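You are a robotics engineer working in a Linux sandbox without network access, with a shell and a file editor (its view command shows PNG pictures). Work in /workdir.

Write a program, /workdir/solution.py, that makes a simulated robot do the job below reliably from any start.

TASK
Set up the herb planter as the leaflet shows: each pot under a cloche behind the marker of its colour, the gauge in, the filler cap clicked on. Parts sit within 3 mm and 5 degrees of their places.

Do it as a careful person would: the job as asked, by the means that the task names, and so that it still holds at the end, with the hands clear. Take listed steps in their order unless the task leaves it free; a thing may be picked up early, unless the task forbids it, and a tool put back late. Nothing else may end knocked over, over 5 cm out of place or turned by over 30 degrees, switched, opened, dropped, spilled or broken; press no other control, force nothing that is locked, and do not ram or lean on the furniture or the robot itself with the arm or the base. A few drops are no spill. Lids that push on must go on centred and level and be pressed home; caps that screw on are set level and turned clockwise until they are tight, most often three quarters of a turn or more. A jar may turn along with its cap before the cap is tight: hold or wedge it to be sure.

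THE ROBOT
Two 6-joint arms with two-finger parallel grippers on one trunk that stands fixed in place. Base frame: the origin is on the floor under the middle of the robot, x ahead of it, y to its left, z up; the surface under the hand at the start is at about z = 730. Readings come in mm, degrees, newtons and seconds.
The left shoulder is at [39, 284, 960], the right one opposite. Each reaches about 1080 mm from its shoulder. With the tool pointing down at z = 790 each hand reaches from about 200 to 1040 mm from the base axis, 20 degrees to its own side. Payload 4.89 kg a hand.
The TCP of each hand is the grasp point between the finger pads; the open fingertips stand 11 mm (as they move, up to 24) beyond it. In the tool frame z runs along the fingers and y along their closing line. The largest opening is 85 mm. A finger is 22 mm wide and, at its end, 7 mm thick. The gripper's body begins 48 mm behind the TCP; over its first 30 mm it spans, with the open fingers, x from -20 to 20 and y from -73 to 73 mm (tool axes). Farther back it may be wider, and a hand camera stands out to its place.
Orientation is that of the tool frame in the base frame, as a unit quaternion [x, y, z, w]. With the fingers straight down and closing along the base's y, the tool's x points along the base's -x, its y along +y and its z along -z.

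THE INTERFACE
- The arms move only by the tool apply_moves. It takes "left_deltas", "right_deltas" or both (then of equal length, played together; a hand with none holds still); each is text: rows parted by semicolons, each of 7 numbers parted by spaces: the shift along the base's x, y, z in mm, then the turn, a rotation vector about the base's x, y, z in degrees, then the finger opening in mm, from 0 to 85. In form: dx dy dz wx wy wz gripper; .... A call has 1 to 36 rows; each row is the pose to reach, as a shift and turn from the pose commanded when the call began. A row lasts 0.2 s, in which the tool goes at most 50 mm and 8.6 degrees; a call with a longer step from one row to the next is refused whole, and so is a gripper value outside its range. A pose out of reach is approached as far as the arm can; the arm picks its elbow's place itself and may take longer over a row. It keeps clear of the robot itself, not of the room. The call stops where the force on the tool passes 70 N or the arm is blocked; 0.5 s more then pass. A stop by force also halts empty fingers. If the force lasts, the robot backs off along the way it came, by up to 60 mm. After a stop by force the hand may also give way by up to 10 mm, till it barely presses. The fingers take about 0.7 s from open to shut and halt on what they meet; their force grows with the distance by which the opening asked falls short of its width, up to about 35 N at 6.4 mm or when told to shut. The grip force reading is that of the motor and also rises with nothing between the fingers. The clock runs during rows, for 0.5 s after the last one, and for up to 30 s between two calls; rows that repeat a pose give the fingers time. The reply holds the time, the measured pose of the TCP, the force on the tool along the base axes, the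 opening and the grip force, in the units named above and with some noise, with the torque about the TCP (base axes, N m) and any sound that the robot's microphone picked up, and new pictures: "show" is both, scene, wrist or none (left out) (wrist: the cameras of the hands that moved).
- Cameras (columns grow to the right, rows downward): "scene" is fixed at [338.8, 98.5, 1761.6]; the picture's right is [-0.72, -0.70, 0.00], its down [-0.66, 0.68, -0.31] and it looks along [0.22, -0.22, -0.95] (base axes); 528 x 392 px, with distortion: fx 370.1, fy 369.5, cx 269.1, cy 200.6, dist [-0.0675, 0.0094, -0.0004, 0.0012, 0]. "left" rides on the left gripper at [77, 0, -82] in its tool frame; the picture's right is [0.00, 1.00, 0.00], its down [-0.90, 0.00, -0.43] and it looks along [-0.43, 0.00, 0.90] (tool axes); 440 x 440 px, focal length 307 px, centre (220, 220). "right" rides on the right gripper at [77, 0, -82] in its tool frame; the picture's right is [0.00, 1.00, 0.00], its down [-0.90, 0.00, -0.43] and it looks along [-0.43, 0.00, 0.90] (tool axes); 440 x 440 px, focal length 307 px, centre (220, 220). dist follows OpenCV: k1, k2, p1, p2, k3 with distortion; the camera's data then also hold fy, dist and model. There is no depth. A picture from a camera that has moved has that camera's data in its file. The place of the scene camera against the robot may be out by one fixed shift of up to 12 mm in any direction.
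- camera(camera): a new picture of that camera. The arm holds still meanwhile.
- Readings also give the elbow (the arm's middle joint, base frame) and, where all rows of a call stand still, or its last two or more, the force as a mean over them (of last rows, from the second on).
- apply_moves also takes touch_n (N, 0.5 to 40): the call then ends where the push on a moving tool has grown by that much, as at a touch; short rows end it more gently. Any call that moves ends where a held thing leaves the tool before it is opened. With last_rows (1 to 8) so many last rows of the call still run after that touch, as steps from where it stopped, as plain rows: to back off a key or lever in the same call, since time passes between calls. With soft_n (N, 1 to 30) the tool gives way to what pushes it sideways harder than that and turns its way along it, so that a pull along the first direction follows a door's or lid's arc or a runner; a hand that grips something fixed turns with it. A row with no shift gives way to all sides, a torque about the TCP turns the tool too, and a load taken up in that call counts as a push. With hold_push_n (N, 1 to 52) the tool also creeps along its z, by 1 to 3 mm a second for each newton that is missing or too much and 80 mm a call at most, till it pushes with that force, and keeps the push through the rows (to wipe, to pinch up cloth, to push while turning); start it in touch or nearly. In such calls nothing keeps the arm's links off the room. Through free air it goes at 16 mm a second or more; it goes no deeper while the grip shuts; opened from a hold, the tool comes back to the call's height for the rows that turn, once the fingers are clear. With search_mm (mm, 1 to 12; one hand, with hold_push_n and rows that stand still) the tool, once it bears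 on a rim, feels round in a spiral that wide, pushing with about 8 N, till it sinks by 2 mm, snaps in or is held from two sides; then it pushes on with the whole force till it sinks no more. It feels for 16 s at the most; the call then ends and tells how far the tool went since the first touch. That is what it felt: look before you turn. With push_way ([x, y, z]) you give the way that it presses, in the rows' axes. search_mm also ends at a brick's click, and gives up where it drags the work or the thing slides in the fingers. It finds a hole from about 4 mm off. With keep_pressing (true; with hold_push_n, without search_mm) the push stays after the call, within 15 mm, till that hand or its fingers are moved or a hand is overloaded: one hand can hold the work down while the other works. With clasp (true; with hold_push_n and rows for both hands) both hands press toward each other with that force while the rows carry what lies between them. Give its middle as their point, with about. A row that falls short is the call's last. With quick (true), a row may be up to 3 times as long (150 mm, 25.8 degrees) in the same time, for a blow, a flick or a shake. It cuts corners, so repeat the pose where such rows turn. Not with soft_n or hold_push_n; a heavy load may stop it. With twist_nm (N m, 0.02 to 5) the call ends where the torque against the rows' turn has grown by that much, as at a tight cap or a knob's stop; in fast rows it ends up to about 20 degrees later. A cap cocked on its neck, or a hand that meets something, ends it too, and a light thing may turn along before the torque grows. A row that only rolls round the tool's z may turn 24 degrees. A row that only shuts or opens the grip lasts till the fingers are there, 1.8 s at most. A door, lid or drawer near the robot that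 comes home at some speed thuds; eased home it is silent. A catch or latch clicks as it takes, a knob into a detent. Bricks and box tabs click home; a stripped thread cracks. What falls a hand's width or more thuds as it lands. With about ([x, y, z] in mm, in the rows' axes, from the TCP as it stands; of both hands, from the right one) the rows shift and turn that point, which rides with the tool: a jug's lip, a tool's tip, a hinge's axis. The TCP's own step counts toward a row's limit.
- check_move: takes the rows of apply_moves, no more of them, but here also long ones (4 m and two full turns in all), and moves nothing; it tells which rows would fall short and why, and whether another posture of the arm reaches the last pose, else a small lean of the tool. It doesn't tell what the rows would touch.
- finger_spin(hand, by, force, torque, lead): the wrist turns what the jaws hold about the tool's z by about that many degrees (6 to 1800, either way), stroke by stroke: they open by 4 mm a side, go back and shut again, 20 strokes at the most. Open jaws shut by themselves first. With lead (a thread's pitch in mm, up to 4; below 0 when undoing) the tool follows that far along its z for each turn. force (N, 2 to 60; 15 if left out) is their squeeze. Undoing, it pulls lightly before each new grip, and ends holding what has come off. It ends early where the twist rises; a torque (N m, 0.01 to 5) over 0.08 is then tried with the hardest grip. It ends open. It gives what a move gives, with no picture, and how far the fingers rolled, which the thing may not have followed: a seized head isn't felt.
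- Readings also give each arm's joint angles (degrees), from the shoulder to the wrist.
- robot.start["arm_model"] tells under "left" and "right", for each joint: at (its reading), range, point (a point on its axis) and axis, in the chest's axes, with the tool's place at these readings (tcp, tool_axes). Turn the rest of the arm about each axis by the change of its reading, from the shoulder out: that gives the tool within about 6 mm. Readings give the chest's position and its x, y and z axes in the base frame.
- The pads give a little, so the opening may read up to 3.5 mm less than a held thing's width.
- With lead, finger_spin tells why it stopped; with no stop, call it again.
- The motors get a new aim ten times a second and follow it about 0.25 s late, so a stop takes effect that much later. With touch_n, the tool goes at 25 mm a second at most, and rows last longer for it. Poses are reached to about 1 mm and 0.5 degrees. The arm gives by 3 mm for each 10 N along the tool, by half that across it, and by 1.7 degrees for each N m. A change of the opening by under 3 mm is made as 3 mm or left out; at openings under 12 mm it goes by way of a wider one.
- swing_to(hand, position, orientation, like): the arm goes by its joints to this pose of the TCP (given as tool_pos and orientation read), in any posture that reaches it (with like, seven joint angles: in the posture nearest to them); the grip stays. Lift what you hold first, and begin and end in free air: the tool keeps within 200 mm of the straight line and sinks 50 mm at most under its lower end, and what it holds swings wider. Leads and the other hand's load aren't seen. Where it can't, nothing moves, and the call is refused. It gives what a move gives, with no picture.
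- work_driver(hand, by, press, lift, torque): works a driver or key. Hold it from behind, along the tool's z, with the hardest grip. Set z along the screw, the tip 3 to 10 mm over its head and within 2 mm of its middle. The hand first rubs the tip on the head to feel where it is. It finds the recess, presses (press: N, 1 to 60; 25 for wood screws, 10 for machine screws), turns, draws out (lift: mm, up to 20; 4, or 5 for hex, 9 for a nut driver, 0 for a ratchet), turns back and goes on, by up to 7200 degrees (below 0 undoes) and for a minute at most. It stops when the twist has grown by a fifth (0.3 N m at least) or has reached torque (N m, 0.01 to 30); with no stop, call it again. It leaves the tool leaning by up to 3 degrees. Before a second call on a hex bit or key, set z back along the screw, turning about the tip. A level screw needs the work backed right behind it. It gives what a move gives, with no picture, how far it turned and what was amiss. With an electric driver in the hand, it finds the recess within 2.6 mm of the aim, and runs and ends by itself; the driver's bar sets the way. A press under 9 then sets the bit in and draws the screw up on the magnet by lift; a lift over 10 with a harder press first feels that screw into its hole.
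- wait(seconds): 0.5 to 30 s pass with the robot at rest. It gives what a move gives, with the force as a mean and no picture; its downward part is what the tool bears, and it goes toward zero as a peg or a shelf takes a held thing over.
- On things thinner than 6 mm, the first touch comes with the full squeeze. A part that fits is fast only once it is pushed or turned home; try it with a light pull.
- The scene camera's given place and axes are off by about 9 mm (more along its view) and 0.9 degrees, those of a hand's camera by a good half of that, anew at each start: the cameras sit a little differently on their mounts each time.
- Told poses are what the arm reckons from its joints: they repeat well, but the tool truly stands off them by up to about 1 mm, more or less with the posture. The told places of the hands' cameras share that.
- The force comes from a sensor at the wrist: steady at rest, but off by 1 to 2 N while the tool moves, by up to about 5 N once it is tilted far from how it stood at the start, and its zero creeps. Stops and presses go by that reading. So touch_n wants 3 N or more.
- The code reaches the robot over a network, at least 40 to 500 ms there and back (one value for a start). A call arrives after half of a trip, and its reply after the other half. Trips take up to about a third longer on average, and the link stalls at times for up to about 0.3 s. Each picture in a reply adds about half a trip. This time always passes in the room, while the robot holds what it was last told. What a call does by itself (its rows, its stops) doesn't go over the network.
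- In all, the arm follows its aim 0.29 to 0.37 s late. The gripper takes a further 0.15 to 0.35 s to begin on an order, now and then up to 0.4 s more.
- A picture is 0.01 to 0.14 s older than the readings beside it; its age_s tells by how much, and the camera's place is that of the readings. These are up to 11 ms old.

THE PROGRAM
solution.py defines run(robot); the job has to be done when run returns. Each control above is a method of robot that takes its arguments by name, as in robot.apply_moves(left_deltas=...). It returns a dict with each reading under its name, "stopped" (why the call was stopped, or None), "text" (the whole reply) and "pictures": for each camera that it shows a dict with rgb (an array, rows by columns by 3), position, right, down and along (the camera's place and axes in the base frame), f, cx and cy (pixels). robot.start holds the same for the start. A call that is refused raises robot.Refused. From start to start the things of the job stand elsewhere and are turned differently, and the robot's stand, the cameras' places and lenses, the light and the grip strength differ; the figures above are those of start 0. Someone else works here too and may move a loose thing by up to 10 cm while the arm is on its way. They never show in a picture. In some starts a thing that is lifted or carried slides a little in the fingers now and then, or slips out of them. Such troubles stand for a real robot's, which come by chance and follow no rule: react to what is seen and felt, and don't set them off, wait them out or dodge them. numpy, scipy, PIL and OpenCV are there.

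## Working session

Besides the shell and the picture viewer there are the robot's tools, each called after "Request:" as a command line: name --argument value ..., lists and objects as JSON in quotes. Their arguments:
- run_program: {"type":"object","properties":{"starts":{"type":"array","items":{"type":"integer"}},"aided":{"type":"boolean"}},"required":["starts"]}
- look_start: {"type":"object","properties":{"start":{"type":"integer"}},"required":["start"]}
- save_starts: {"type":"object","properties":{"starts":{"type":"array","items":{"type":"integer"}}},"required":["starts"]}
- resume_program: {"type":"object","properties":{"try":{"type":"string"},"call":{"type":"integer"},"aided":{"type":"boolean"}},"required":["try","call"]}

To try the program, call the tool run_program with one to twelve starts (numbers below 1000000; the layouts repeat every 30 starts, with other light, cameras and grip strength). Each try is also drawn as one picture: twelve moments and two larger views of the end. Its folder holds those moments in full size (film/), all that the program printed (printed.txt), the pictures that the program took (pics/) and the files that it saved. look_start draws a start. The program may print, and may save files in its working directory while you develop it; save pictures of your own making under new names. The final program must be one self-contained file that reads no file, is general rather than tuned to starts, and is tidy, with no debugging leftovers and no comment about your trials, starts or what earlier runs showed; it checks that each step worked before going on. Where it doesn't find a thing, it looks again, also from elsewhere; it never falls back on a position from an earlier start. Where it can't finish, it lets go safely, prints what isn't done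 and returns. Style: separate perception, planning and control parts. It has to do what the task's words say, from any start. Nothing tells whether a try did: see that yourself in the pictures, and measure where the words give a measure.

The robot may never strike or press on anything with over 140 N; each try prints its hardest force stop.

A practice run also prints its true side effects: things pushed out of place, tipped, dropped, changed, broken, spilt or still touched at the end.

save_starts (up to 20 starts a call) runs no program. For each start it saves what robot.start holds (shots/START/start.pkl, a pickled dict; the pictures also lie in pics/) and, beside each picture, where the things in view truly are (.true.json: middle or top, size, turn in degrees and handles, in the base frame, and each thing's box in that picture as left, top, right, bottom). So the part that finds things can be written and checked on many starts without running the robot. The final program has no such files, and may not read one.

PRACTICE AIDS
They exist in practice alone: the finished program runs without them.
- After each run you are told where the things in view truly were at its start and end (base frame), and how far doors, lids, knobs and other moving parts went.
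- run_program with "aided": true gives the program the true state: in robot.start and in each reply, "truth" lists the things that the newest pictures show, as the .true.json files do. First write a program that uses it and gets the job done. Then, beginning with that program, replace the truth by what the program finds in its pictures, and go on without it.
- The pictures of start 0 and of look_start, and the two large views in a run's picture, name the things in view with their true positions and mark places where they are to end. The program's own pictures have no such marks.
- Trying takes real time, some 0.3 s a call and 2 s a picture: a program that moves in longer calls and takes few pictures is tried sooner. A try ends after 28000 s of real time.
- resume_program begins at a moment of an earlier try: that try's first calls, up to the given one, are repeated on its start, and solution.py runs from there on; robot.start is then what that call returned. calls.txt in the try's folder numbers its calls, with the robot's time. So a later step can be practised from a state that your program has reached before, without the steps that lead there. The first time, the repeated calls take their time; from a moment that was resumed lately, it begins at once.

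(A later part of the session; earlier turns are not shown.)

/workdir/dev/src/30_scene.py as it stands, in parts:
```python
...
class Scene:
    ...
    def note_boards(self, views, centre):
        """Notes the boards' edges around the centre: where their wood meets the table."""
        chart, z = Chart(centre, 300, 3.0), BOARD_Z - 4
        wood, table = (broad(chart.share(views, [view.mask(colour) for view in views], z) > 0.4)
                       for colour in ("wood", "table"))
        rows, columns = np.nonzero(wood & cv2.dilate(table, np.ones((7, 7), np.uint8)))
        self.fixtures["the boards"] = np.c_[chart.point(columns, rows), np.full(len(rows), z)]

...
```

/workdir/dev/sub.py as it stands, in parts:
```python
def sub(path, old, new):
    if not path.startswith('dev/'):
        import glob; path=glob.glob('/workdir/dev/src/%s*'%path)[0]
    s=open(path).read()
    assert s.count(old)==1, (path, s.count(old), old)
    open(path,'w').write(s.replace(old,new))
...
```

```bash
cd /workdir && cat dev/sub.py dev/rec.py dev/e.sh dev/s.sh dev/build.sh && python - <<'E'
import sys; sys.path.insert(0,'dev')
from sub import *
sub('30',"cv2.dilate(table, np.ones((7, 7), np.uint8))","cv2.dilate(table, np.ones((13, 13), np.uint8))")
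E
dev/build.sh dev/rec.py
```

```text
def sub(path, old, new):
    if not path.startswith('dev/'):
        import glob; path=glob.glob('/workdir/dev/src/%s*'%path)[0]
    s=open(path).read()
    assert s.count(old)==1, (path, s.count(old), old)
    open(path,'w').write(s.replace(old,new))
def between(path, start, end, new):
    import glob; path=glob.glob('/workdir/dev/src/%s*'%path)[0]
    s=open(path).read(); assert s.count(start)==1,(start,s.count(start)); i=s.index(start); j=s.index(end,i) if end else len(s)
    open(path,'w').write(s[:i]+new+s[j:])
# ---- dev only: recording ----
import pickle as _pk, time as _time, builtins as _bi
_N=[0]; _LOG=open('log.txt','w'); _T={'truth':None,'time':0,'calls':0}
def _log(*a): _bi.print('[%d %.0fs]'%(_T['calls'],_T['time']),*a,file=_LOG,flush=True)
def print(*a): _log('PRINT',*a); _bi.print(*a)
def P(T): return '(%.1f %.1f %.1f yaw %.1f tilt %.1f)'%(*T[:3,3],yaw_of(T),tilt_of(T))
def _pi(t): return None if t.posture is None else t.kind.postures.index(t.posture)
def _look(self):
    o=self.robot.camera(camera=self.side); pic=o["pictures"][self.side]; _N[0]+=1; _T['calls']+=1
    _T['truth']=o.get('truth')
    h=self.hold; sc=_T['job'].scene
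    _pk.dump(dict(pic=pic,mount=self.camera.offset.copy(),told=origin(self.camera.mount),cal=self.camera.calibrated,gain=self.camera.gain,gap=self.gap,side=self.side,truth=o.get('truth'),
        hold=h and (h.thing.name,h.grasp,h.bias,h.taken),things=[(t.name,t.pose,t.done,_pi(t),t.handled) for t in sc.things],maps=(sc.table,sc.leaflet,sc.fixtures)),open('v%03d.pkl'%_N[0],'wb'))
    v=View(pic,self.camera,self.gap); v.n=_N[0]; v.truth=o.get('truth'); _log('look v%03d'%v.n,self.side,P(self.pose@DOWN),'gap',self.gap)
    _changes(o.get('truth'))
    return v
Arm.look=_look
_SEEN={}
def _changes(tr):
    if any(a.hold for a in getattr(_T['job'],'arms',[])): return
    for t in tr or []:
        if t['name']!='planter trough' and abs(t['centre'][2]-{'pot':778,'ker':811,'uge':788,'che':830,'cap':801.5,'eck':794}.get(t['name'][-3:],0))<1 and t['tilt']<2: continue
        k=t['name']; c=np.array(t['centre']); old=_SEEN.setdefault(k,[])
        near=[o for o in old if norm(o[0]-c)<4 and abs(o[1]-t['tilt'])<4]
        if not near:
            if len(old)>=(3 if k=='cloche' else 1): _log('   TRUE',k,t['centre'],'yaw',t['yaw'],'tilt',t['tilt'])
            old.append((c,t['tilt']))
_read0=Arm._read
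def _read(self,r):
    _read0(self,r); _T['time']=r['time']; _T['calls']+=1; _T['text']=r.get('text')
    if r.get('stopped') or r.get('heard'): _log('   STOP' if r.get('stopped') else '   ',(r.get('stopped') or '')[:130],r.get('heard',''),P(self.pose@DOWN),self.force,'gap',self.gap)
    return r
Arm._read=_read
def _true(th,view,pose):
    if not getattr(view,'truth',None): return None
    key='cloche' if th.kind is CLOCHE else th.name.split()[-1]
    c=[t for t in view.truth if t['name'].endswith(key) and (th.kind not in (POT,MARKER) or t['name'].startswith(th.colour))]
    if not c: return None
    t=min(c,key=lambda t:norm(np.array(t['centre'])-origin(pose)))
    mid=apply(pose,(0,0,2.5 if th.kind is DECK else t['size'][2]/2))
    sym=th.kind.upright.symmetry
    return 'err %s'%(mid-t['centre']).round(1)+(' yaw %.1f'%wrap(yaw_of(pose)-t['yaw'],sym) if sym and not t['tilt']>20 else '')+(' ttilt %d'%t['tilt'] if t['tilt'] else '')
def _wrap(cls,name):
    def deco(f):
        old=getattr(cls,name); setattr(cls,name,lambda self,*a,**k:f(old,self,*a,**k))
    return deco
_fs0=fit_shape
def fit_shape(*a,**k): _T['fit']=_fs0(*a,**k); return _T['fit']
def _F(f): return '%.2f/%d/%.1f'%(f.share,f.count,f.spread)
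@_wrap(Scene,'fit')
def _(old,self,thing,views,*a,**k):
    f=old(self,thing,views,*a,**k); _log('   fit',thing.name,'p%d'%_pi(thing),[getattr(v,'n',0) for v in views],P(f.pose),_F(f),_true(thing,views[-1],f.pose) or ''); return f
@_wrap(Scene,'in_seat')
def _(old,self,thing,views):
    seat=self.seat(thing); r=old(self,thing,views); f=_T['fit']; d=inv(seat)@f.pose
    _log('   seat' if r else '   SEAT?',thing.name,[v.n for v in views],origin(d).round(1),rotvec(d).round(1),_F(f),_true(thing,views[-1],f.pose) or ''); return r
def _held(tag):
    def f(old,self,hold,view):
        t0=hold.taken; old(self,hold,view); f=_T['fit']; d=t0@inv(view.tool)@f.pose@(hold.bias if tag=='held' else np.eye(4)); now=view.tool@inv(hold.grasp)
        _log('   '+tag,hold.thing.name,'change',origin(d).round(1),rotvec(d).round(1),_F(f),'GRASP',_true(hold.thing,view,now) or '','tilt %.0f'%tilt_of(now))
    return f
_wrap(Scene,'follow_held')(_held('held')); _wrap(Scene,'learn_bias')(_held('bias')); _wrap(Scene,'learn_grasp')(_held('learn'))
@_wrap(Job,'__init__')
def _(old,self,robot): _T['job']=self; _T['calls']=-2; old(self,robot); _changes(robot.start.get('truth'))
@_wrap(Job,'attempt')
def _(old,self,thing,step): _log('=====',thing.name,step.__name__); return old(self,thing,step)
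@_wrap(Insertion,'sink')
def _(old,self):
    r=old(self); _log('   sunk' if r else '   NOTSUNK',self.thing.name,self.offset.round(1),'F',self.arm.force); return r
@_wrap(Arm,'feel_way_down')
def _(old,self,*a):
    p=self.pose; _log('   FEEL from',P(p@DOWN)); old(self,*a); _log('   felt',(origin(self.pose)-origin(p)).round(1),self.force,_T['text'][:260].replace('\n',' '))
@_wrap(Picker,'hand_over')
def _(old,self,giver,posture):
    _log('   HANDOVER',giver.side,giver.hold.thing.name); return old(self,giver,posture)
#!/bin/bash
# events of a run
grep -E "PRINT|TRUE|left the tool|FEEL|felt|NOTSUNK|SEAT\?" $1/log.txt | sed 's/stopped in row/row/; s/the commanded pose is now[^(]*//' | tr -s ' ' | cut -c1-${2:-170}
#!/bin/bash
# s.sh rundir from to
awk -v a=$2 -v b=$3 '{n=substr($1,2)+0; if(n>=a&&n<=b) print}' $1/log.txt | sed 's/stopped in row/row/; s/the force on the tool changed by as much as was asked[^(]*/TOUCH /' | tr -s ' ' | cut -c1-${4:-165}
#!/bin/bash
cd /workdir
python3 - "$@" <<'PY'
import sys,glob
parts=[open(f).read().strip('\n') for f in sorted(glob.glob('dev/src/*.py'))+sys.argv[1:]]
open('solution.py','w').write('\n\n\n'.join(parts)+'\n')
PY
python3 -c "import ast;ast.parse(open('/workdir/solution.py').read())"
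```

Request:
run_program --starts '[15,16,17,18,19,20,21,22,23,24,25,26]' --aided true

```text
start 15: the program ran to its end; ended at 793 s after 505 calls; force stops 0; side effects: none; picture: runs/020_start15/film.png
truly, at the start (base frame, mm): planter trough middle [637.0, -130.0, 759.0], turned -4.0 degrees; planter deck middle [745.0, 50.0, 753.0], turned 0.0 degrees; red basil pot middle [835.0, -462.0, 768.0], turned -95.0 degrees; red basil marker middle [673.0, 172.0, 759.0], turned 0.0 degrees; cloche middle [637.0, -556.0, 778.0], turned -95.0 degrees; yellow chives pot middle [646.0, -447.0, 768.0], turned -95.0 degrees; yellow chives marker middle [718.0, 172.0, 759.0], turned 0.0 degrees; cloche middle [728.0, -549.0, 778.0], turned -149.0 degrees; blue parsley pot middle [740.0, -454.0, 768.0], turned -95.0 degrees; blue parsley marker middle [628.0, 172.0, 759.0], turned 0.0 degrees; cloche middle [826.0, -571.0, 778.0], turned -95.0 degrees; water gauge middle [785.0, 172.0, 783.0], turned -90.0 degrees; filler cap middle [855.0, 172.0, 748.0], turned -90.0 degrees; planter deck board middle [745.0, 100.0, 750.0], turned -90.0 degrees; leaflet middle [1010.0, -200.0, 863.0], turned -90.0 degrees; herb pot board middle [736.0, -509.0, 735.0], turned -95.0 degrees
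truly, at the end (base frame, mm): planter trough middle [450.0, -18.0, 759.0], turned -90.0 degrees; planter deck middle [449.0, -18.0, 794.0], turned -90.0 degrees; red basil pot middle [459.0, 73.0, 778.0], turned -64.0 degrees; red basil marker middle [407.0, 73.0, 811.0], turned -90.0 degrees; cloche middle [458.0, 74.0, 830.0], turned -34.0 degrees; yellow chives pot middle [459.0, -2.0, 778.0], turned -64.0 degrees; yellow chives marker middle [407.0, -3.0, 811.0], turned -90.0 degrees; cloche middle [460.0, -2.0, 830.0], turned -89.0 degrees; blue parsley pot middle [459.0, -78.0, 778.0], turned -50.0 degrees; blue parsley marker middle [407.0, -78.0, 811.0], turned -90.0 degrees; cloche middle [459.0, -78.0, 830.0], turned -34.0 degrees; water gauge middle [429.0, -135.0, 788.0], turned -105.0 degrees; filler cap middle [472.0, -135.0, 801.0], turned -120.0 degrees; herb pot board middle [736.0, -509.0, 735.0], turned -95.0 degrees
The planter is set up.

start 16: the program ran to its end; ended at 985 s after 605 calls; force stops 0; side effects: none; picture: runs/020_start16/film.png
truly, at the start (base frame, mm): planter trough middle [576.0, -111.0, 759.0], turned 41.0 degrees; planter deck middle [598.0, 158.0, 753.0], turned -3.0 degrees; red basil pot middle [737.0, -353.0, 768.0], turned -92.0 degrees; red basil marker middle [573.0, 272.0, 759.0], turned 0.0 degrees; cloche middle [543.0, -456.0, 778.0], turned -92.0 degrees; yellow chives pot middle [547.0, -346.0, 768.0], turned -92.0 degrees; yellow chives marker middle [618.0, 272.0, 759.0], turned 0.0 degrees; cloche middle [638.0, -460.0, 778.0], turned -92.0 degrees; blue parsley pot middle [642.0, -350.0, 768.0], turned -92.0 degrees; blue parsley marker middle [528.0, 272.0, 759.0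], turned 0.0 degrees; cloche middle [733.0, -463.0, 778.0], turned -92.0 degrees; water gauge middle [685.0, 272.0, 783.0], turned -90.0 degrees; filler cap middle [755.0, 272.0, 748.0], turned -90.0 degrees; planter deck board middle [645.0, 200.0, 750.0], turned -90.0 degrees; leaflet middle [910.0, -100.0, 863.0], turned -90.0 degrees
truly, at the end (base frame, mm): planter trough middle [370.0, -81.0, 759.0], turned 90.0 degrees; planter deck middle [370.0, -82.0, 794.0], turned -90.0 degrees; red basil pot middle [380.0, 10.0, 778.0], turned -61.0 degrees; cloche middle [380.0, 10.0, 830.0], turned -37.0 degrees; yellow chives pot middle [380.0, -66.0, 778.0], turned -62.0 degrees; yellow chives marker middle [328.0, -66.0, 811.0], turned -90.0 degrees; cloche middle [379.0, -66.0, 830.0], turned -48.0 degrees; blue parsley pot middle [380.0, -142.0, 778.0], turned -47.0 degrees; blue parsley marker middle [328.0, -142.0, 811.0], turned -90.0 degrees; cloche middle [380.0, -142.0, 830.0], turned -47.0 degrees; water gauge middle [349.0, -199.0, 788.0], turned -105.0 degrees; filler cap middle [391.0, -199.0, 801.0], turned -135.0 degrees; herb pot board middle [640.0, -405.0, 735.0], turned -92.0 degrees
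the red pot: it slipped out of the fingers
the red pot: it slipped out of the fingers
the red pot: it slipped out of the fingers
The planter is set up.

start 17: the program ran to its end; ended at 845 s after 503 calls; force stops 0; side effects: none; picture: runs/020_start17/film.png
truly, at the start (base frame, mm): planter trough middle [736.0, -256.0, 759.0], turned -22.0 degrees; planter deck middle [745.0, -50.0, 753.0], turned 0.0 degrees; red basil pot middle [834.0, -558.0, 768.0], turned -98.0 degrees; red basil marker middle [673.0, 72.0, 759.0], turned 0.0 degrees; cloche middle [631.0, -641.0, 778.0], turned -98.0 degrees; yellow chives pot middle [646.0, -532.0, 768.0], turned -98.0 degrees; yellow chives marker middle [718.0, 72.0, 759.0], turned 0.0 degrees; cloche middle [725.0, -654.0, 778.0], turned -98.0 degrees; blue parsley pot middle [744.0, -526.0, 768.0], turned -123.0 degrees; blue parsley marker middle [628.0, 72.0, 759.0], turned 0.0 degrees; cloche middle [820.0, -667.0, 778.0], turned -98.0 degrees; water gauge middle [785.0, 72.0, 783.0], turned -90.0 degrees; filler cap middle [855.0, 72.0, 748.0], turned -90.0 degrees; planter deck board middle [745.0, 0.0, 750.0], turned -90.0 degrees
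truly, at the end (base frame, mm): planter trough middle [449.0, -22.0, 759.0], turned -90.0 degrees; planter deck middle [450.0, -21.0, 794.0], turned -91.0 degrees; red basil pot middle [460.0, 71.0, 778.0], turned -53.0 degrees; red basil marker middle [409.0, 72.0, 811.0], turned -91.0 degrees; cloche middle [460.0, -4.0, 830.0], turned -39.0 degrees; yellow chives pot middle [460.0, -5.0, 778.0], turned -38.0 degrees; yellow chives marker middle [408.0, -5.0, 811.0], turned -91.0 degrees; cloche middle [459.0, -81.0, 830.0], turned -38.0 degrees; blue parsley pot middle [459.0, -81.0, 778.0], turned -64.0 degrees; blue parsley marker middle [407.0, -80.0, 811.0], turned -91.0 degrees; cloche middle [461.0, 71.0, 830.0], turned -38.0 degrees; water gauge middle [429.0, -137.0, 788.0], turned -90.0 degrees; filler cap middle [471.0, -138.0, 801.0], turned -121.0 degrees; herb pot board middle [733.0, -599.0, 735.0], turned -98.0 degrees
The planter is set up.

start 18: the program ran to its end; ended at 980 s after 508 calls; force stops 0; side effects: none; picture: runs/020_start18/film.png
truly, at the start (base frame, mm): planter trough middle [698.0, -284.0, 759.0], turned 29.0 degrees; planter deck middle [795.0, -50.0, 753.0], turned 0.0 degrees; red basil pot middle [885.0, -527.0, 768.0], turned 29.0 degrees; red basil marker middle [723.0, 72.0, 759.0], turned 0.0 degrees; cloche middle [700.0, -655.0, 778.0], turned -90.0 degrees; yellow chives pot middle [700.0, -545.0, 768.0], turned -90.0 degrees; yellow chives marker middle [768.0, 72.0, 759.0], turned 0.0 degrees; cloche middle [795.0, -655.0, 778.0], turned -90.0 degrees; blue parsley pot middle [795.0, -545.0, 768.0], turned -90.0 degrees; blue parsley marker middle [678.0, 72.0, 759.0], turned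 0.0 degrees; cloche middle [890.0, -655.0, 778.0], turned -90.0 degrees; water gauge middle [835.0, 72.0, 783.0], turned -90.0 degrees; filler cap middle [888.0, 59.0, 748.0], turned -96.0 degrees
truly, at the end (base frame, mm): planter trough middle [500.0, -20.0, 759.0], turned 90.0 degrees; planter deck middle [500.0, -21.0, 794.0], turned -90.0 degrees; red basil pot middle [510.0, 71.0, 778.0], turned 59.0 degrees; red basil marker middle [458.0, 72.0, 811.0], turned -91.0 degrees; cloche middle [510.0, -5.0, 830.0], turned -31.0 degrees; yellow chives pot middle [510.0, -5.0, 778.0], turned -31.0 degrees; yellow chives marker middle [458.0, -5.0, 811.0], turned -91.0 degrees; cloche middle [508.0, -81.0, 830.0], turned -31.0 degrees; blue parsley pot middle [509.0, -81.0, 778.0], turned -31.0 degrees; blue parsley marker middle [457.0, -80.0, 811.0], turned -90.0 degrees; cloche middle [510.0, 70.0, 830.0], turned -30.0 degrees; water gauge middle [479.0, -138.0, 788.0], turned -90.0 degrees; filler cap middle [521.0, -138.0, 801.0], turned -127.0 degrees
The planter is set up.

start 19: the program ran to its end; ended at 1421 s after 687 calls; force stops 0; side effects: none; picture: runs/020_start19/film.png
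truly, at the start (base frame, mm): planter trough middle [832.0, -282.0, 759.0], turned -18.0 degrees; planter deck middle [845.0, -50.0, 753.0], turned 0.0 degrees; red basil pot middle [935.0, -545.0, 768.0], turned -88.0 degrees; red basil marker middle [773.0, 72.0, 759.0], turned 0.0 degrees; cloche middle [748.0, -660.0, 778.0], turned -88.0 degrees; yellow chives pot middle [752.0, -532.0, 768.0], turned 20.0 degrees; yellow chives marker middle [818.0, 72.0, 759.0], turned 0.0 degrees; cloche middle [843.0, -658.0, 778.0], turned -88.0 degrees; blue parsley pot middle [840.0, -548.0, 768.0], turned -88.0 degrees; blue parsley marker middle [728.0, 72.0, 759.0], turned 0.0 degrees; cloche middle [938.0, -655.0, 778.0], turned -88.0 degrees; water gauge middle [885.0, 72.0, 783.0], turned -90.0 degrees; filler cap middle [955.0, 72.0, 748.0], turned -90.0 degrees; herb pot board middle [841.0, -603.0, 735.0], turned -88.0 degrees; planter deck board middle [845.0, 0.0, 750.0], turned -90.0 degrees
truly, at the end (base frame, mm): planter trough middle [541.0, -21.0, 759.0], turned -90.0 degrees; planter deck middle [540.0, -21.0, 794.0], turned -90.0 degrees; red basil pot middle [550.0, 71.0, 778.0], turned -43.0 degrees; red basil marker middle [498.0, 71.0, 811.0], turned -90.0 degrees; cloche middle [549.0, 71.0, 830.0], turned -25.0 degrees; yellow chives pot middle [549.0, -5.0, 778.0], turned 64.0 degrees; yellow chives marker middle [498.0, -5.0, 811.0], turned -90.0 degrees; cloche middle [550.0, -5.0, 830.0], turned -29.0 degrees; blue parsley pot middle [550.0, -80.0, 778.0], turned -28.0 degrees; blue parsley marker middle [498.0, -81.0, 811.0], turned -90.0 degrees; cloche middle [550.0, -80.0, 830.0], turned -43.0 degrees; water gauge middle [520.0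, -138.0, 788.0], turned -105.0 degrees; filler cap middle [563.0, -138.0, 801.0], turned 45.0 degrees
the filler cap: it is not between the fingers
the filler cap: it is not between the fingers
the filler cap: it is not between the fingers
the filler cap: it is not between the fingers
the filler cap: it is not between the fingers
the filler cap: it is not between the fingers
the blue marker: it slipped out of the fingers
the blue marker: it slipped out of the fingers
cloche 1: it slipped out of the fingers
The planter is set up.

start 20: the program ran to its end; ended at 823 s after 503 calls; force stops 0; side effects: none; picture: runs/020_start20/film.png
truly, at the start (base frame, mm): planter trough middle [577.0, -283.0, 759.0], turned -11.0 degrees; planter deck middle [695.0, 0.0, 753.0], turned 0.0 degrees; red basil pot middle [786.0, -493.0, 768.0], turned -91.0 degrees; red basil marker middle [623.0, 122.0, 759.0], turned 0.0 degrees; cloche middle [594.0, -600.0, 778.0], turned -91.0 degrees; yellow chives pot middle [596.0, -490.0, 768.0], turned -91.0 degrees; yellow chives marker middle [668.0, 122.0, 759.0], turned 0.0 degrees; cloche middle [689.0, -601.0, 778.0], turned -91.0 degrees; blue parsley pot middle [687.0, -465.0, 768.0], turned -23.0 degrees; blue parsley marker middle [578.0, 122.0, 759.0], turned 0.0 degrees; cloche middle [784.0, -603.0, 778.0], turned -91.0 degrees; water gauge middle [735.0, 122.0, 783.0], turned -90.0 degrees; filler cap middle [805.0, 122.0, 748.0], turned -90.0 degrees; planter deck board middle [695.0, 50.0, 750.0], turned -90.0 degrees; herb pot board middle [690.0, -546.0, 735.0], turned -91.0 degrees; leaflet middle [959.0, -247.0, 863.0], turned -90.0 degrees
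truly, at the end (base frame, mm): planter trough middle [420.0, -23.0, 759.0], turned -90.0 degrees; planter deck middle [420.0, -22.0, 794.0], turned -90.0 degrees; red basil pot middle [430.0, 71.0, 778.0], turned -61.0 degrees; red basil marker middle [378.0, 71.0, 811.0], turned -89.0 degrees; cloche middle [431.0, 71.0, 830.0], turned -16.0 degrees; yellow chives pot middle [430.0, -5.0, 778.0], turned -61.0 degrees; yellow chives marker middle [378.0, -5.0, 811.0], turned -89.0 degrees; cloche middle [430.0, -4.0, 830.0], turned -32.0 degrees; blue parsley pot middle [430.0, -81.0, 778.0], turned 21.0 degrees; blue parsley marker middle [378.0, -81.0, 811.0], turned -90.0 degrees; cloche middle [431.0, -81.0, 830.0], turned -31.0 degrees; water gauge middle [400.0, -138.0, 788.0], turned -90.0 degrees; filler cap middle [442.0, -139.0, 801.0], turned -135.0 degrees; herb pot board middle [690.0, -546.0, 735.0], turned -91.0 degrees
The planter is set up.

start 21: the program ran to its end; ended at 1082 s after 579 calls; force stops 0; side effects: none; picture: runs/020_start21/film.png
truly, at the start (base frame, mm): planter trough middle [706.0, -181.0, 759.0], turned 3.0 degrees; planter deck middle [745.0, 65.0, 753.0], turned -32.0 degrees; red basil pot middle [890.0, -395.0, 768.0], turned -90.0 degrees; red basil marker middle [720.0, 222.0, 759.0], turned 1.0 degrees; cloche middle [700.0, -505.0, 778.0], turned -90.0 degrees; yellow chives pot middle [700.0, -395.0, 768.0], turned -90.0 degrees; yellow chives marker middle [765.0, 222.0, 759.0], turned 1.0 degrees; cloche middle [795.0, -505.0, 778.0], turned -90.0 degrees; blue parsley pot middle [787.0, -406.0, 768.0], turned 34.0 degrees; blue parsley marker middle [675.0, 221.0, 759.0],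 turned 1.0 degrees; cloche middle [890.0, -505.0, 778.0], turned -90.0 degrees; water gauge middle [832.0, 223.0, 783.0], turned -89.0 degrees; filler cap middle [883.0, 227.0, 748.0], turned -85.0 degrees; planter deck board middle [793.0, 150.0, 750.0], turned -89.0 degrees
truly, at the end (base frame, mm): planter trough middle [489.0, -81.0, 759.0], turned -90.0 degrees; planter deck middle [490.0, -81.0, 794.0], turned -90.0 degrees; red basil pot middle [500.0, 11.0, 778.0], turned -60.0 degrees; red basil marker middle [448.0, 11.0, 811.0], turned -90.0 degrees; cloche middle [500.0, 12.0, 830.0], turned -31.0 degrees; yellow chives pot middle [500.0, -65.0, 778.0], turned -60.0 degrees; yellow chives marker middle [448.0, -65.0, 811.0], turned -90.0 degrees; cloche middle [500.0, -140.0, 830.0], turned -60.0 degrees; blue parsley pot middle [500.0, -140.0, 778.0], turned 79.0 degrees; blue parsley marker middle [448.0, -141.0, 811.0], turned -90.0 degrees; cloche middle [500.0, -64.0, 830.0], turned -40.0 degrees; water gauge middle [470.0, -197.0, 788.0], turned -119.0 degrees; filler cap middle [512.0, -198.0, 801.0], turned -131.0 degrees
the yellow marker: it slipped out of the fingers
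cloche 1: it slipped out of the fingers
The planter is set up.

start 22: the program ran to its end; ended at 1000 s after 509 calls; force stops 0; side effects: none; picture: runs/020_start22/film.png
truly, at the start (base frame, mm): planter trough middle [727.0, -253.0, 759.0], turned -128.0 degrees; planter deck middle [795.0, 0.0, 753.0], turned 0.0 degrees; red basil pot middle [909.0, -491.0, 768.0], turned 95.0 degrees; red basil marker middle [723.0, 122.0, 759.0], turned 0.0 degrees; cloche middle [700.0, -605.0, 778.0], turned -90.0 degrees; yellow chives pot middle [700.0, -495.0, 768.0], turned -90.0 degrees; yellow chives marker middle [768.0, 122.0, 759.0], turned 0.0 degrees; cloche middle [795.0, -605.0, 778.0], turned -90.0 degrees; blue parsley pot middle [795.0, -495.0, 768.0], turned -90.0 degrees; blue parsley marker middle [678.0, 122.0, 759.0], turned 0.0 degrees; cloche middle [890.0, -605.0, 778.0], turned -90.0 degrees; water gauge middle [835.0, 122.0, 783.0], turned -90.0 degrees; filler cap middle [905.0, 122.0, 748.0], turned -90.0 degrees; planter deck board middle [795.0, 50.0, 750.0], turned -90.0 degrees
truly, at the end (base frame, mm): planter trough middle [501.0, -17.0, 759.0], turned -90.0 degrees; planter deck middle [502.0, -17.0, 794.0], turned -90.0 degrees; red basil pot middle [511.0, 74.0, 778.0], turned 126.0 degrees; red basil marker middle [460.0, 74.0, 811.0], turned -90.0 degrees; cloche middle [512.0, 74.0, 830.0], turned -31.0 degrees; yellow chives pot middle [512.0, -2.0, 778.0], turned -45.0 degrees; yellow chives marker middle [460.0, -2.0, 811.0], turned -90.0 degrees; cloche middle [512.0, -2.0, 830.0], turned -30.0 degrees; blue parsley pot middle [512.0, -78.0, 778.0], turned -44.0 degrees; blue parsley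 marker middle [460.0, -78.0, 811.0], turned -90.0 degrees; cloche middle [512.0, -78.0, 830.0], turned -45.0 degrees; water gauge middle [482.0, -135.0, 788.0], turned -105.0 degrees; filler cap middle [524.0, -134.0, 801.0], turned -135.0 degrees
The planter is set up.

start 23: the program ran to its end; ended at 857 s after 509 calls; force stops 0; side effects: none; picture: runs/020_start23/film.png
truly, at the start (base frame, mm): planter trough middle [631.0, -266.0, 759.0], turned 11.0 degrees; planter deck middle [743.0, -27.0, 753.0], turned -1.0 degrees; red basil pot middle [840.0, -545.0, 768.0], turned -90.0 degrees; red basil marker middle [673.0, 96.0, 759.0], turned -1.0 degrees; cloche middle [650.0, -655.0, 778.0], turned -90.0 degrees; yellow chives pot middle [650.0, -545.0, 768.0], turned -90.0 degrees; yellow chives marker middle [718.0, 96.0, 759.0], turned -1.0 degrees; cloche middle [745.0, -655.0, 778.0], turned -90.0 degrees; blue parsley pot middle [762.0, -564.0, 768.0], turned -100.0 degrees; blue parsley marker middle [628.0, 96.0, 759.0], turned -1.0 degrees; cloche middle [840.0, -655.0, 778.0], turned -90.0 degrees; water gauge middle [785.0, 95.0, 783.0], turned -91.0 degrees; filler cap middle [866.0, 82.0, 748.0], turned -67.0 degrees; planter deck board middle [744.0, 23.0, 750.0], turned -91.0 degrees
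truly, at the end (base frame, mm): planter trough middle [450.0, -19.0, 759.0], turned 90.0 degrees; planter deck middle [450.0, -19.0, 794.0], turned -90.0 degrees; red basil pot middle [460.0, 73.0, 778.0], turned -45.0 degrees; red basil marker middle [408.0, 73.0, 811.0], turned -90.0 degrees; cloche middle [460.0, 73.0, 830.0], turned -32.0 degrees; yellow chives pot middle [460.0, -2.0, 778.0], turned -30.0 degrees; yellow chives marker middle [408.0, -3.0, 811.0], turned -90.0 degrees; cloche middle [461.0, -2.0, 830.0], turned -30.0 degrees; blue parsley pot middle [460.0, -78.0, 778.0], turned -39.0 degrees; blue parsley marker middle [408.0, -79.0, 811.0], turned -90.0 degrees; cloche middle [460.0, -78.0, 830.0], turned -32.0 degrees; water gauge middle [430.0, -136.0, 788.0], turned -91.0 degrees; filler cap middle [472.0, -136.0, 801.0], turned -97.0 degrees; herb pot board middle [745.0, -600.0, 735.0], turned -90.0 degrees
The planter is set up.

start 24: the program ran to its end; ended at 884 s after 511 calls; force stops 0; side effects: none; picture: runs/020_start24/film.png
truly, at the start (base frame, mm): planter trough middle [713.0, -194.0, 759.0], turned 178.0 degrees; planter deck middle [745.0, 50.0, 753.0], turned 0.0 degrees; red basil pot middle [835.0, -450.0, 768.0], turned -88.0 degrees; red basil marker middle [673.0, 172.0, 759.0], turned 0.0 degrees; cloche middle [649.0, -567.0, 778.0], turned -88.0 degrees; yellow chives pot middle [649.0, -439.0, 768.0], turned 55.0 degrees; yellow chives marker middle [718.0, 172.0, 759.0], turned 0.0 degrees; cloche middle [744.0, -564.0, 778.0], turned -88.0 degrees; blue parsley pot middle [740.0, -454.0, 768.0], turned -88.0 degrees; blue parsley marker middle [628.0, 172.0, 759.0], turned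 0.0 degrees; cloche middle [839.0, -560.0, 778.0], turned -88.0 degrees; water gauge middle [785.0, 172.0, 783.0], turned -90.0 degrees; filler cap middle [855.0, 172.0, 748.0], turned -90.0 degrees; planter deck board middle [745.0, 100.0, 750.0], turned -90.0 degrees
truly, at the end (base frame, mm): planter trough middle [450.0, -20.0, 759.0], turned 90.0 degrees; planter deck middle [450.0, -21.0, 794.0], turned -90.0 degrees; red basil pot middle [460.0, 71.0, 778.0], turned -58.0 degrees; red basil marker middle [408.0, 71.0, 811.0], turned -90.0 degrees; cloche middle [460.0, 70.0, 830.0], turned -28.0 degrees; yellow chives pot middle [459.0, -5.0, 778.0], turned 87.0 degrees; yellow chives marker middle [408.0, -5.0, 811.0], turned -90.0 degrees; cloche middle [459.0, -5.0, 830.0], turned -28.0 degrees; blue parsley pot middle [459.0, -81.0, 778.0], turned -43.0 degrees; blue parsley marker middle [408.0, -81.0, 811.0], turned -90.0 degrees; cloche middle [460.0, -81.0, 830.0], turned -28.0 degrees; water gauge middle [429.0, -138.0, 788.0], turned -105.0 degrees; filler cap middle [471.0, -138.0, 801.0], turned -135.0 degrees; herb pot board middle [742.0, -509.0, 735.0], turned -88.0 degrees
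The planter is set up.

start 25: the program ran to its end; ended at 936 s after 518 calls; force stops 0; side effects: none; picture: runs/020_start25/film.png
truly, at the start (base frame, mm): planter trough middle [644.0, -164.0, 759.0], turned 154.0 degrees; planter deck middle [745.0, 50.0, 753.0], turned 0.0 degrees; red basil pot middle [856.0, -455.0, 768.0], turned 20.0 degrees; red basil marker middle [673.0, 172.0, 759.0], turned 0.0 degrees; cloche middle [650.0, -555.0, 778.0], turned -90.0 degrees; yellow chives pot middle [650.0, -445.0, 768.0], turned -90.0 degrees; yellow chives marker middle [718.0, 172.0, 759.0], turned 0.0 degrees; cloche middle [745.0, -555.0, 778.0], turned -90.0 degrees; blue parsley pot middle [736.0, -455.0, 768.0], turned 131.0 degrees; blue parsley marker middle [628.0, 172.0, 759.0], turned 0.0 degrees; cloche middle [840.0, -555.0, 778.0], turned -90.0 degrees; water gauge middle [785.0, 172.0, 783.0], turned -90.0 degrees; filler cap middle [843.0, 170.0, 748.0], turned 109.0 degrees; planter deck board middle [745.0, 100.0, 750.0], turned -90.0 degrees
truly, at the end (base frame, mm): planter trough middle [450.0, -21.0, 759.0], turned 90.0 degrees; planter deck middle [450.0, -22.0, 794.0], turned -90.0 degrees; red basil pot middle [460.0, 70.0, 778.0], turned 50.0 degrees; red basil marker middle [408.0, 70.0, 811.0], turned -90.0 degrees; cloche middle [460.0, 69.0, 830.0], turned -30.0 degrees; yellow chives pot middle [460.0, -6.0, 778.0], turned -45.0 degrees; yellow chives marker middle [408.0, -6.0, 811.0], turned -90.0 degrees; cloche middle [460.0, -6.0, 830.0], turned -30.0 degrees; blue parsley pot middle [460.0, -82.0, 778.0], turned -94.0 degrees; blue parsley marker middle [408.0, -81.0, 811.0], turned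 -90.0 degrees; cloche middle [460.0, -82.0, 830.0], turned -41.0 degrees; water gauge middle [429.0, -139.0, 788.0], turned -105.0 degrees; filler cap middle [472.0, -139.0, 801.0], turned 63.0 degrees; herb pot board middle [745.0, -500.0, 735.0], turned -90.0 degrees
cloche 3: it is not between the fingers
The planter is set up.

start 26: the program ran to its end; ended at 1130 s after 550 calls; force stops 0; side effects: none; picture: runs/020_start26/film.png
truly, at the start (base frame, mm): planter trough middle [786.0, -178.0, 759.0], turned -176.0 degrees; planter deck middle [815.0, 22.0, 753.0], turned 169.0 degrees; red basil pot middle [918.0, -445.0, 768.0], turned 167.0 degrees; red basil marker middle [771.0, 150.0, 759.0], turned -1.0 degrees; cloche middle [751.0, -559.0, 778.0], turned -89.0 degrees; yellow chives pot middle [748.0, -449.0, 768.0], turned -89.0 degrees; yellow chives marker middle [816.0, 149.0, 759.0], turned -1.0 degrees; cloche middle [846.0, -557.0, 778.0], turned -89.0 degrees; blue parsley pot middle [843.0, -447.0, 768.0], turned -89.0 degrees; blue parsley marker middle [726.0, 150.0, 759.0], turned -1.0 degrees; cloche middle [941.0, -555.0, 778.0], turned -89.0 degrees; water gauge middle [883.0, 148.0, 783.0], turned -91.0 degrees; filler cap middle [973.0, 143.0, 748.0], turned 164.0 degrees; herb pot board middle [844.0, -502.0, 735.0], turned -89.0 degrees; planter deck board middle [842.0, 77.0, 750.0], turned -91.0 degrees
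truly, at the end (base frame, mm): planter trough middle [548.0, -141.0, 759.0], turned 89.0 degrees; planter deck middle [548.0, -140.0, 794.0], turned -91.0 degrees; red basil pot middle [560.0, -48.0, 778.0], turned -165.0 degrees; red basil marker middle [508.0, -47.0, 811.0], turned -91.0 degrees; cloche middle [558.0, -124.0, 830.0], turned -46.0 degrees; yellow chives pot middle [558.0, -125.0, 778.0], turned -45.0 degrees; yellow chives marker middle [506.0, -123.0, 811.0], turned -91.0 degrees; cloche middle [557.0, -200.0, 830.0], turned -46.0 degrees; blue parsley pot middle [556.0, -200.0, 778.0], turned -45.0 degrees; blue parsley marker middle [504.0, -199.0, 811.0], turned -92.0 degrees; cloche middle [560.0, -48.0, 830.0], turned -30.0 degrees; water gauge middle [525.0, -256.0, 788.0], turned -108.0 degrees; filler cap middle [567.0, -257.0, 801.0], turned 163.0 degrees
the red marker: no hand can get at it
the red marker: no hand can get at it
the red marker: no hand can get at it
the red marker: no hand can get at it
the red marker: no hand can get at it
the red marker: no hand can get at it
Not done: the red marker is not in its place.
```

```bash
cd /workdir; for s in 16 19 21 25 26; do echo "== $s"; dev/e.sh runs/020_start$s 200; done
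```

```text
== 16
[47 81s] TRUE planter trough [370.0, -81.0, 759.0] yaw 90.0 tilt 0
[132 227s] NOTSUNK the filler cap [-0.1 0.3 9.8] F [ 0.2 -0.4 0.6]
[182 301s] STOP row 5 (right hand): the held thing left the tool; (736.7 -353.4 913.5 yaw -0.3 tilt 0.3) [-0.1 0.7 -0.7] gap 45.1
[182 301s] PRINT the red pot: it slipped out of the fingers
[183 302s] PRINT the red pot: it slipped out of the fingers
[188 310s] TRUE red basil pot [736.0, -333.0, 768.0] yaw -85.0 tilt 0
[207 342s] STOP row 14 (right hand): the held thing left the tool; (583.8 -120.9 913.2 yaw 18.2 tilt 0.1) [ 0.6 0. -0.1] gap 1.6
[207 342s] PRINT the red pot: it slipped out of the fingers
[212 350s] TRUE red basil pot [507.0, 38.0, 754.0] yaw -62.0 tilt 78
[219 370s] SEAT? the red pot [54, 55] [ 1. 1.1 -18.6] [ 0. 0. -0.] 0.28/93/0.2 err [-125.8 -28.6 5.4] ttilt 78
[605 985s] PRINT The planter is set up.
== 19
[48 105s] TRUE planter trough [541.0, -21.0, 759.0] yaw -90.0 tilt 0
[115 246s] PRINT the filler cap: it is not between the fingers
[132 281s] PRINT the filler cap: it is not between the fingers
[149 316s] PRINT the filler cap: it is not between the fingers
[166 351s] PRINT the filler cap: it is not between the fingers
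[183 386s] PRINT the filler cap: it is not between the fingers
[200 421s] PRINT the filler cap: it is not between the fingers
[394 812s] STOP row 8 (left hand): the held thing left the tool; (727.4 73.6 816.9 yaw 0.3 tilt 0.2) [-0.9 0.3 0.1] gap 0.0
[394 812s] PRINT the blue marker: it slipped out of the fingers
[418 862s] STOP row 8 (left hand): the held thing left the tool; (727.2 72.6 815.8 yaw 1.3 tilt 0.4) [-0.8 1.2 -0.3] gap 0.0
[418 862s] PRINT the blue marker: it slipped out of the fingers
[512 1054s] STOP row 10 (right hand): the held thing left the tool; (730.5 -524.1 943.5 yaw -3.4 tilt 0.5) [ 0.2 -0.6 0. ] gap 0.0
[512 1054s] PRINT cloche 1: it slipped out of the fingers
[517 1064s] TRUE cloche [738.0, -571.0, 778.0] yaw -85.0 tilt 0
[656 1355s] FEEL from (562.7 -140.9 830.2 yaw 120.5 tilt 13.6)
[657 1358s] felt [ 1.8 -0.9 -10.6] [0.03 0.82 7.36] time: 1358.5 left_tool_pos: [564.5, -141.8, 819.6] left_orientation: [0.862, -0.493, -0.102, -0.06] left_contact_force: [-0.6, 0.2, 3.0] left_mean f
[687 1420s] PRINT The planter is set up.
== 21
[53 111s] TRUE planter trough [490.0, -80.0, 759.0] yaw -90.0 tilt 0
[93 184s] FEEL from (449.1 -79.3 827.9 yaw -90.2 tilt 1.1)
[94 193s] felt [-1.7 -1.2 -5.9] [-0.42 -0.02 6.59] time: 193.2 left_tool_pos: [447.4, -80.5, 822.0] left_orientation: [0.707, 0.707, -0.015, 0.012] left_contact_force: [0.3, -1.5, 1.6] left_mean force
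[136 276s] FEEL from (512.4 -197.8 828.6 yaw -59.9 tilt 0.5)
[137 279s] felt [ 0.2 0.2 -9.5] [-0.59 -0.04 6.32] time: 279.1 left_tool_pos: [512.6, -197.6, 819.1] left_orientation: [0.5, 0.866, -0.003, -0.001] left_contact_force: [0.1, -0.9, 2.4] left_mean force
[299 565s] TRUE red basil marker [448.0, 11.0, 812.0] yaw -90.0 tilt 0
[317 597s] STOP row 14 (left hand): the held thing left the tool; (614.8 14.3 894.3 yaw -65.5 tilt 0.1) [ 0.7 -0.9 1.3] gap 0.0
[317 597s] PRINT the yellow marker: it slipped out of the fingers
[322 604s] TRUE yellow chives marker [614.0, 22.0, 731.0] yaw -32.0 tilt 90
[465 881s] STOP row 10 (right hand): the held thing left the tool; (672.2 -344.7 943.5 yaw 13.8 tilt 0.4) [-0.2 0.1 -0.1] gap 0.0
[465 881s] PRINT cloche 1: it slipped out of the fingers
[470 890s] TRUE cloche [688.0, -396.0, 778.0] yaw -77.0 tilt 0
[579 1081s] PRINT The planter is set up.
== 25
[46 90s] TRUE planter trough [450.0, -21.0, 759.0] yaw 90.0 tilt 0
[474 859s] TRUE cloche [823.0, -502.0, 778.0] yaw -87.0 tilt 0
[474 859s] PRINT cloche 3: it is not between the fingers
[518 936s] PRINT The planter is set up.
== 26
[48 100s] TRUE planter trough [550.0, -141.0, 759.0] yaw 90.0 tilt 0
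[132 279s] FEEL from (569.0 -254.7 830.4 yaw -45.2 tilt 14.1)
[133 285s] felt [-4.6 0.5 -9.4] [-0.41 0.66 6.54] time: 285.4 left_tool_pos: [564.4, -254.2, 821.0] left_orientation: [0.385, 0.914, -0.049, 0.119] left_contact_force: [0.1, 0.0, 0.7] left_mean force:
[134 285s] NOTSUNK the filler cap [ 0.5 -0.8 1.2] F [-0.41 0.66 6.54]
[517 1018s] SEAT? the red marker [122, 123] [-2.4 0.5 -0.8] [-0. -0. 0.2] 0.76/118/0.5 err [ 0.7 2.2 -0.3] yaw -0.2
[521 1028s] SEAT? the red marker [124, 125] [-0.5 -0.1 2.5] [-0. -0. 0.1] 0.80/125/0.2 err [0.1 0.2 3. ] yaw -0.2
[525 1039s] PRINT the red marker: no hand can get at it
[529 1053s] PRINT the red marker: no hand can get at it
[533 1067s] PRINT the red marker: no hand can get at it
[537 1082s] PRINT the red marker: no hand can get at it
[541 1096s] PRINT the red marker: no hand can get at it
[545 1111s] PRINT the red marker: no hand can get at it
[550 1129s] PRINT Not done: the red marker is not in its place.
```

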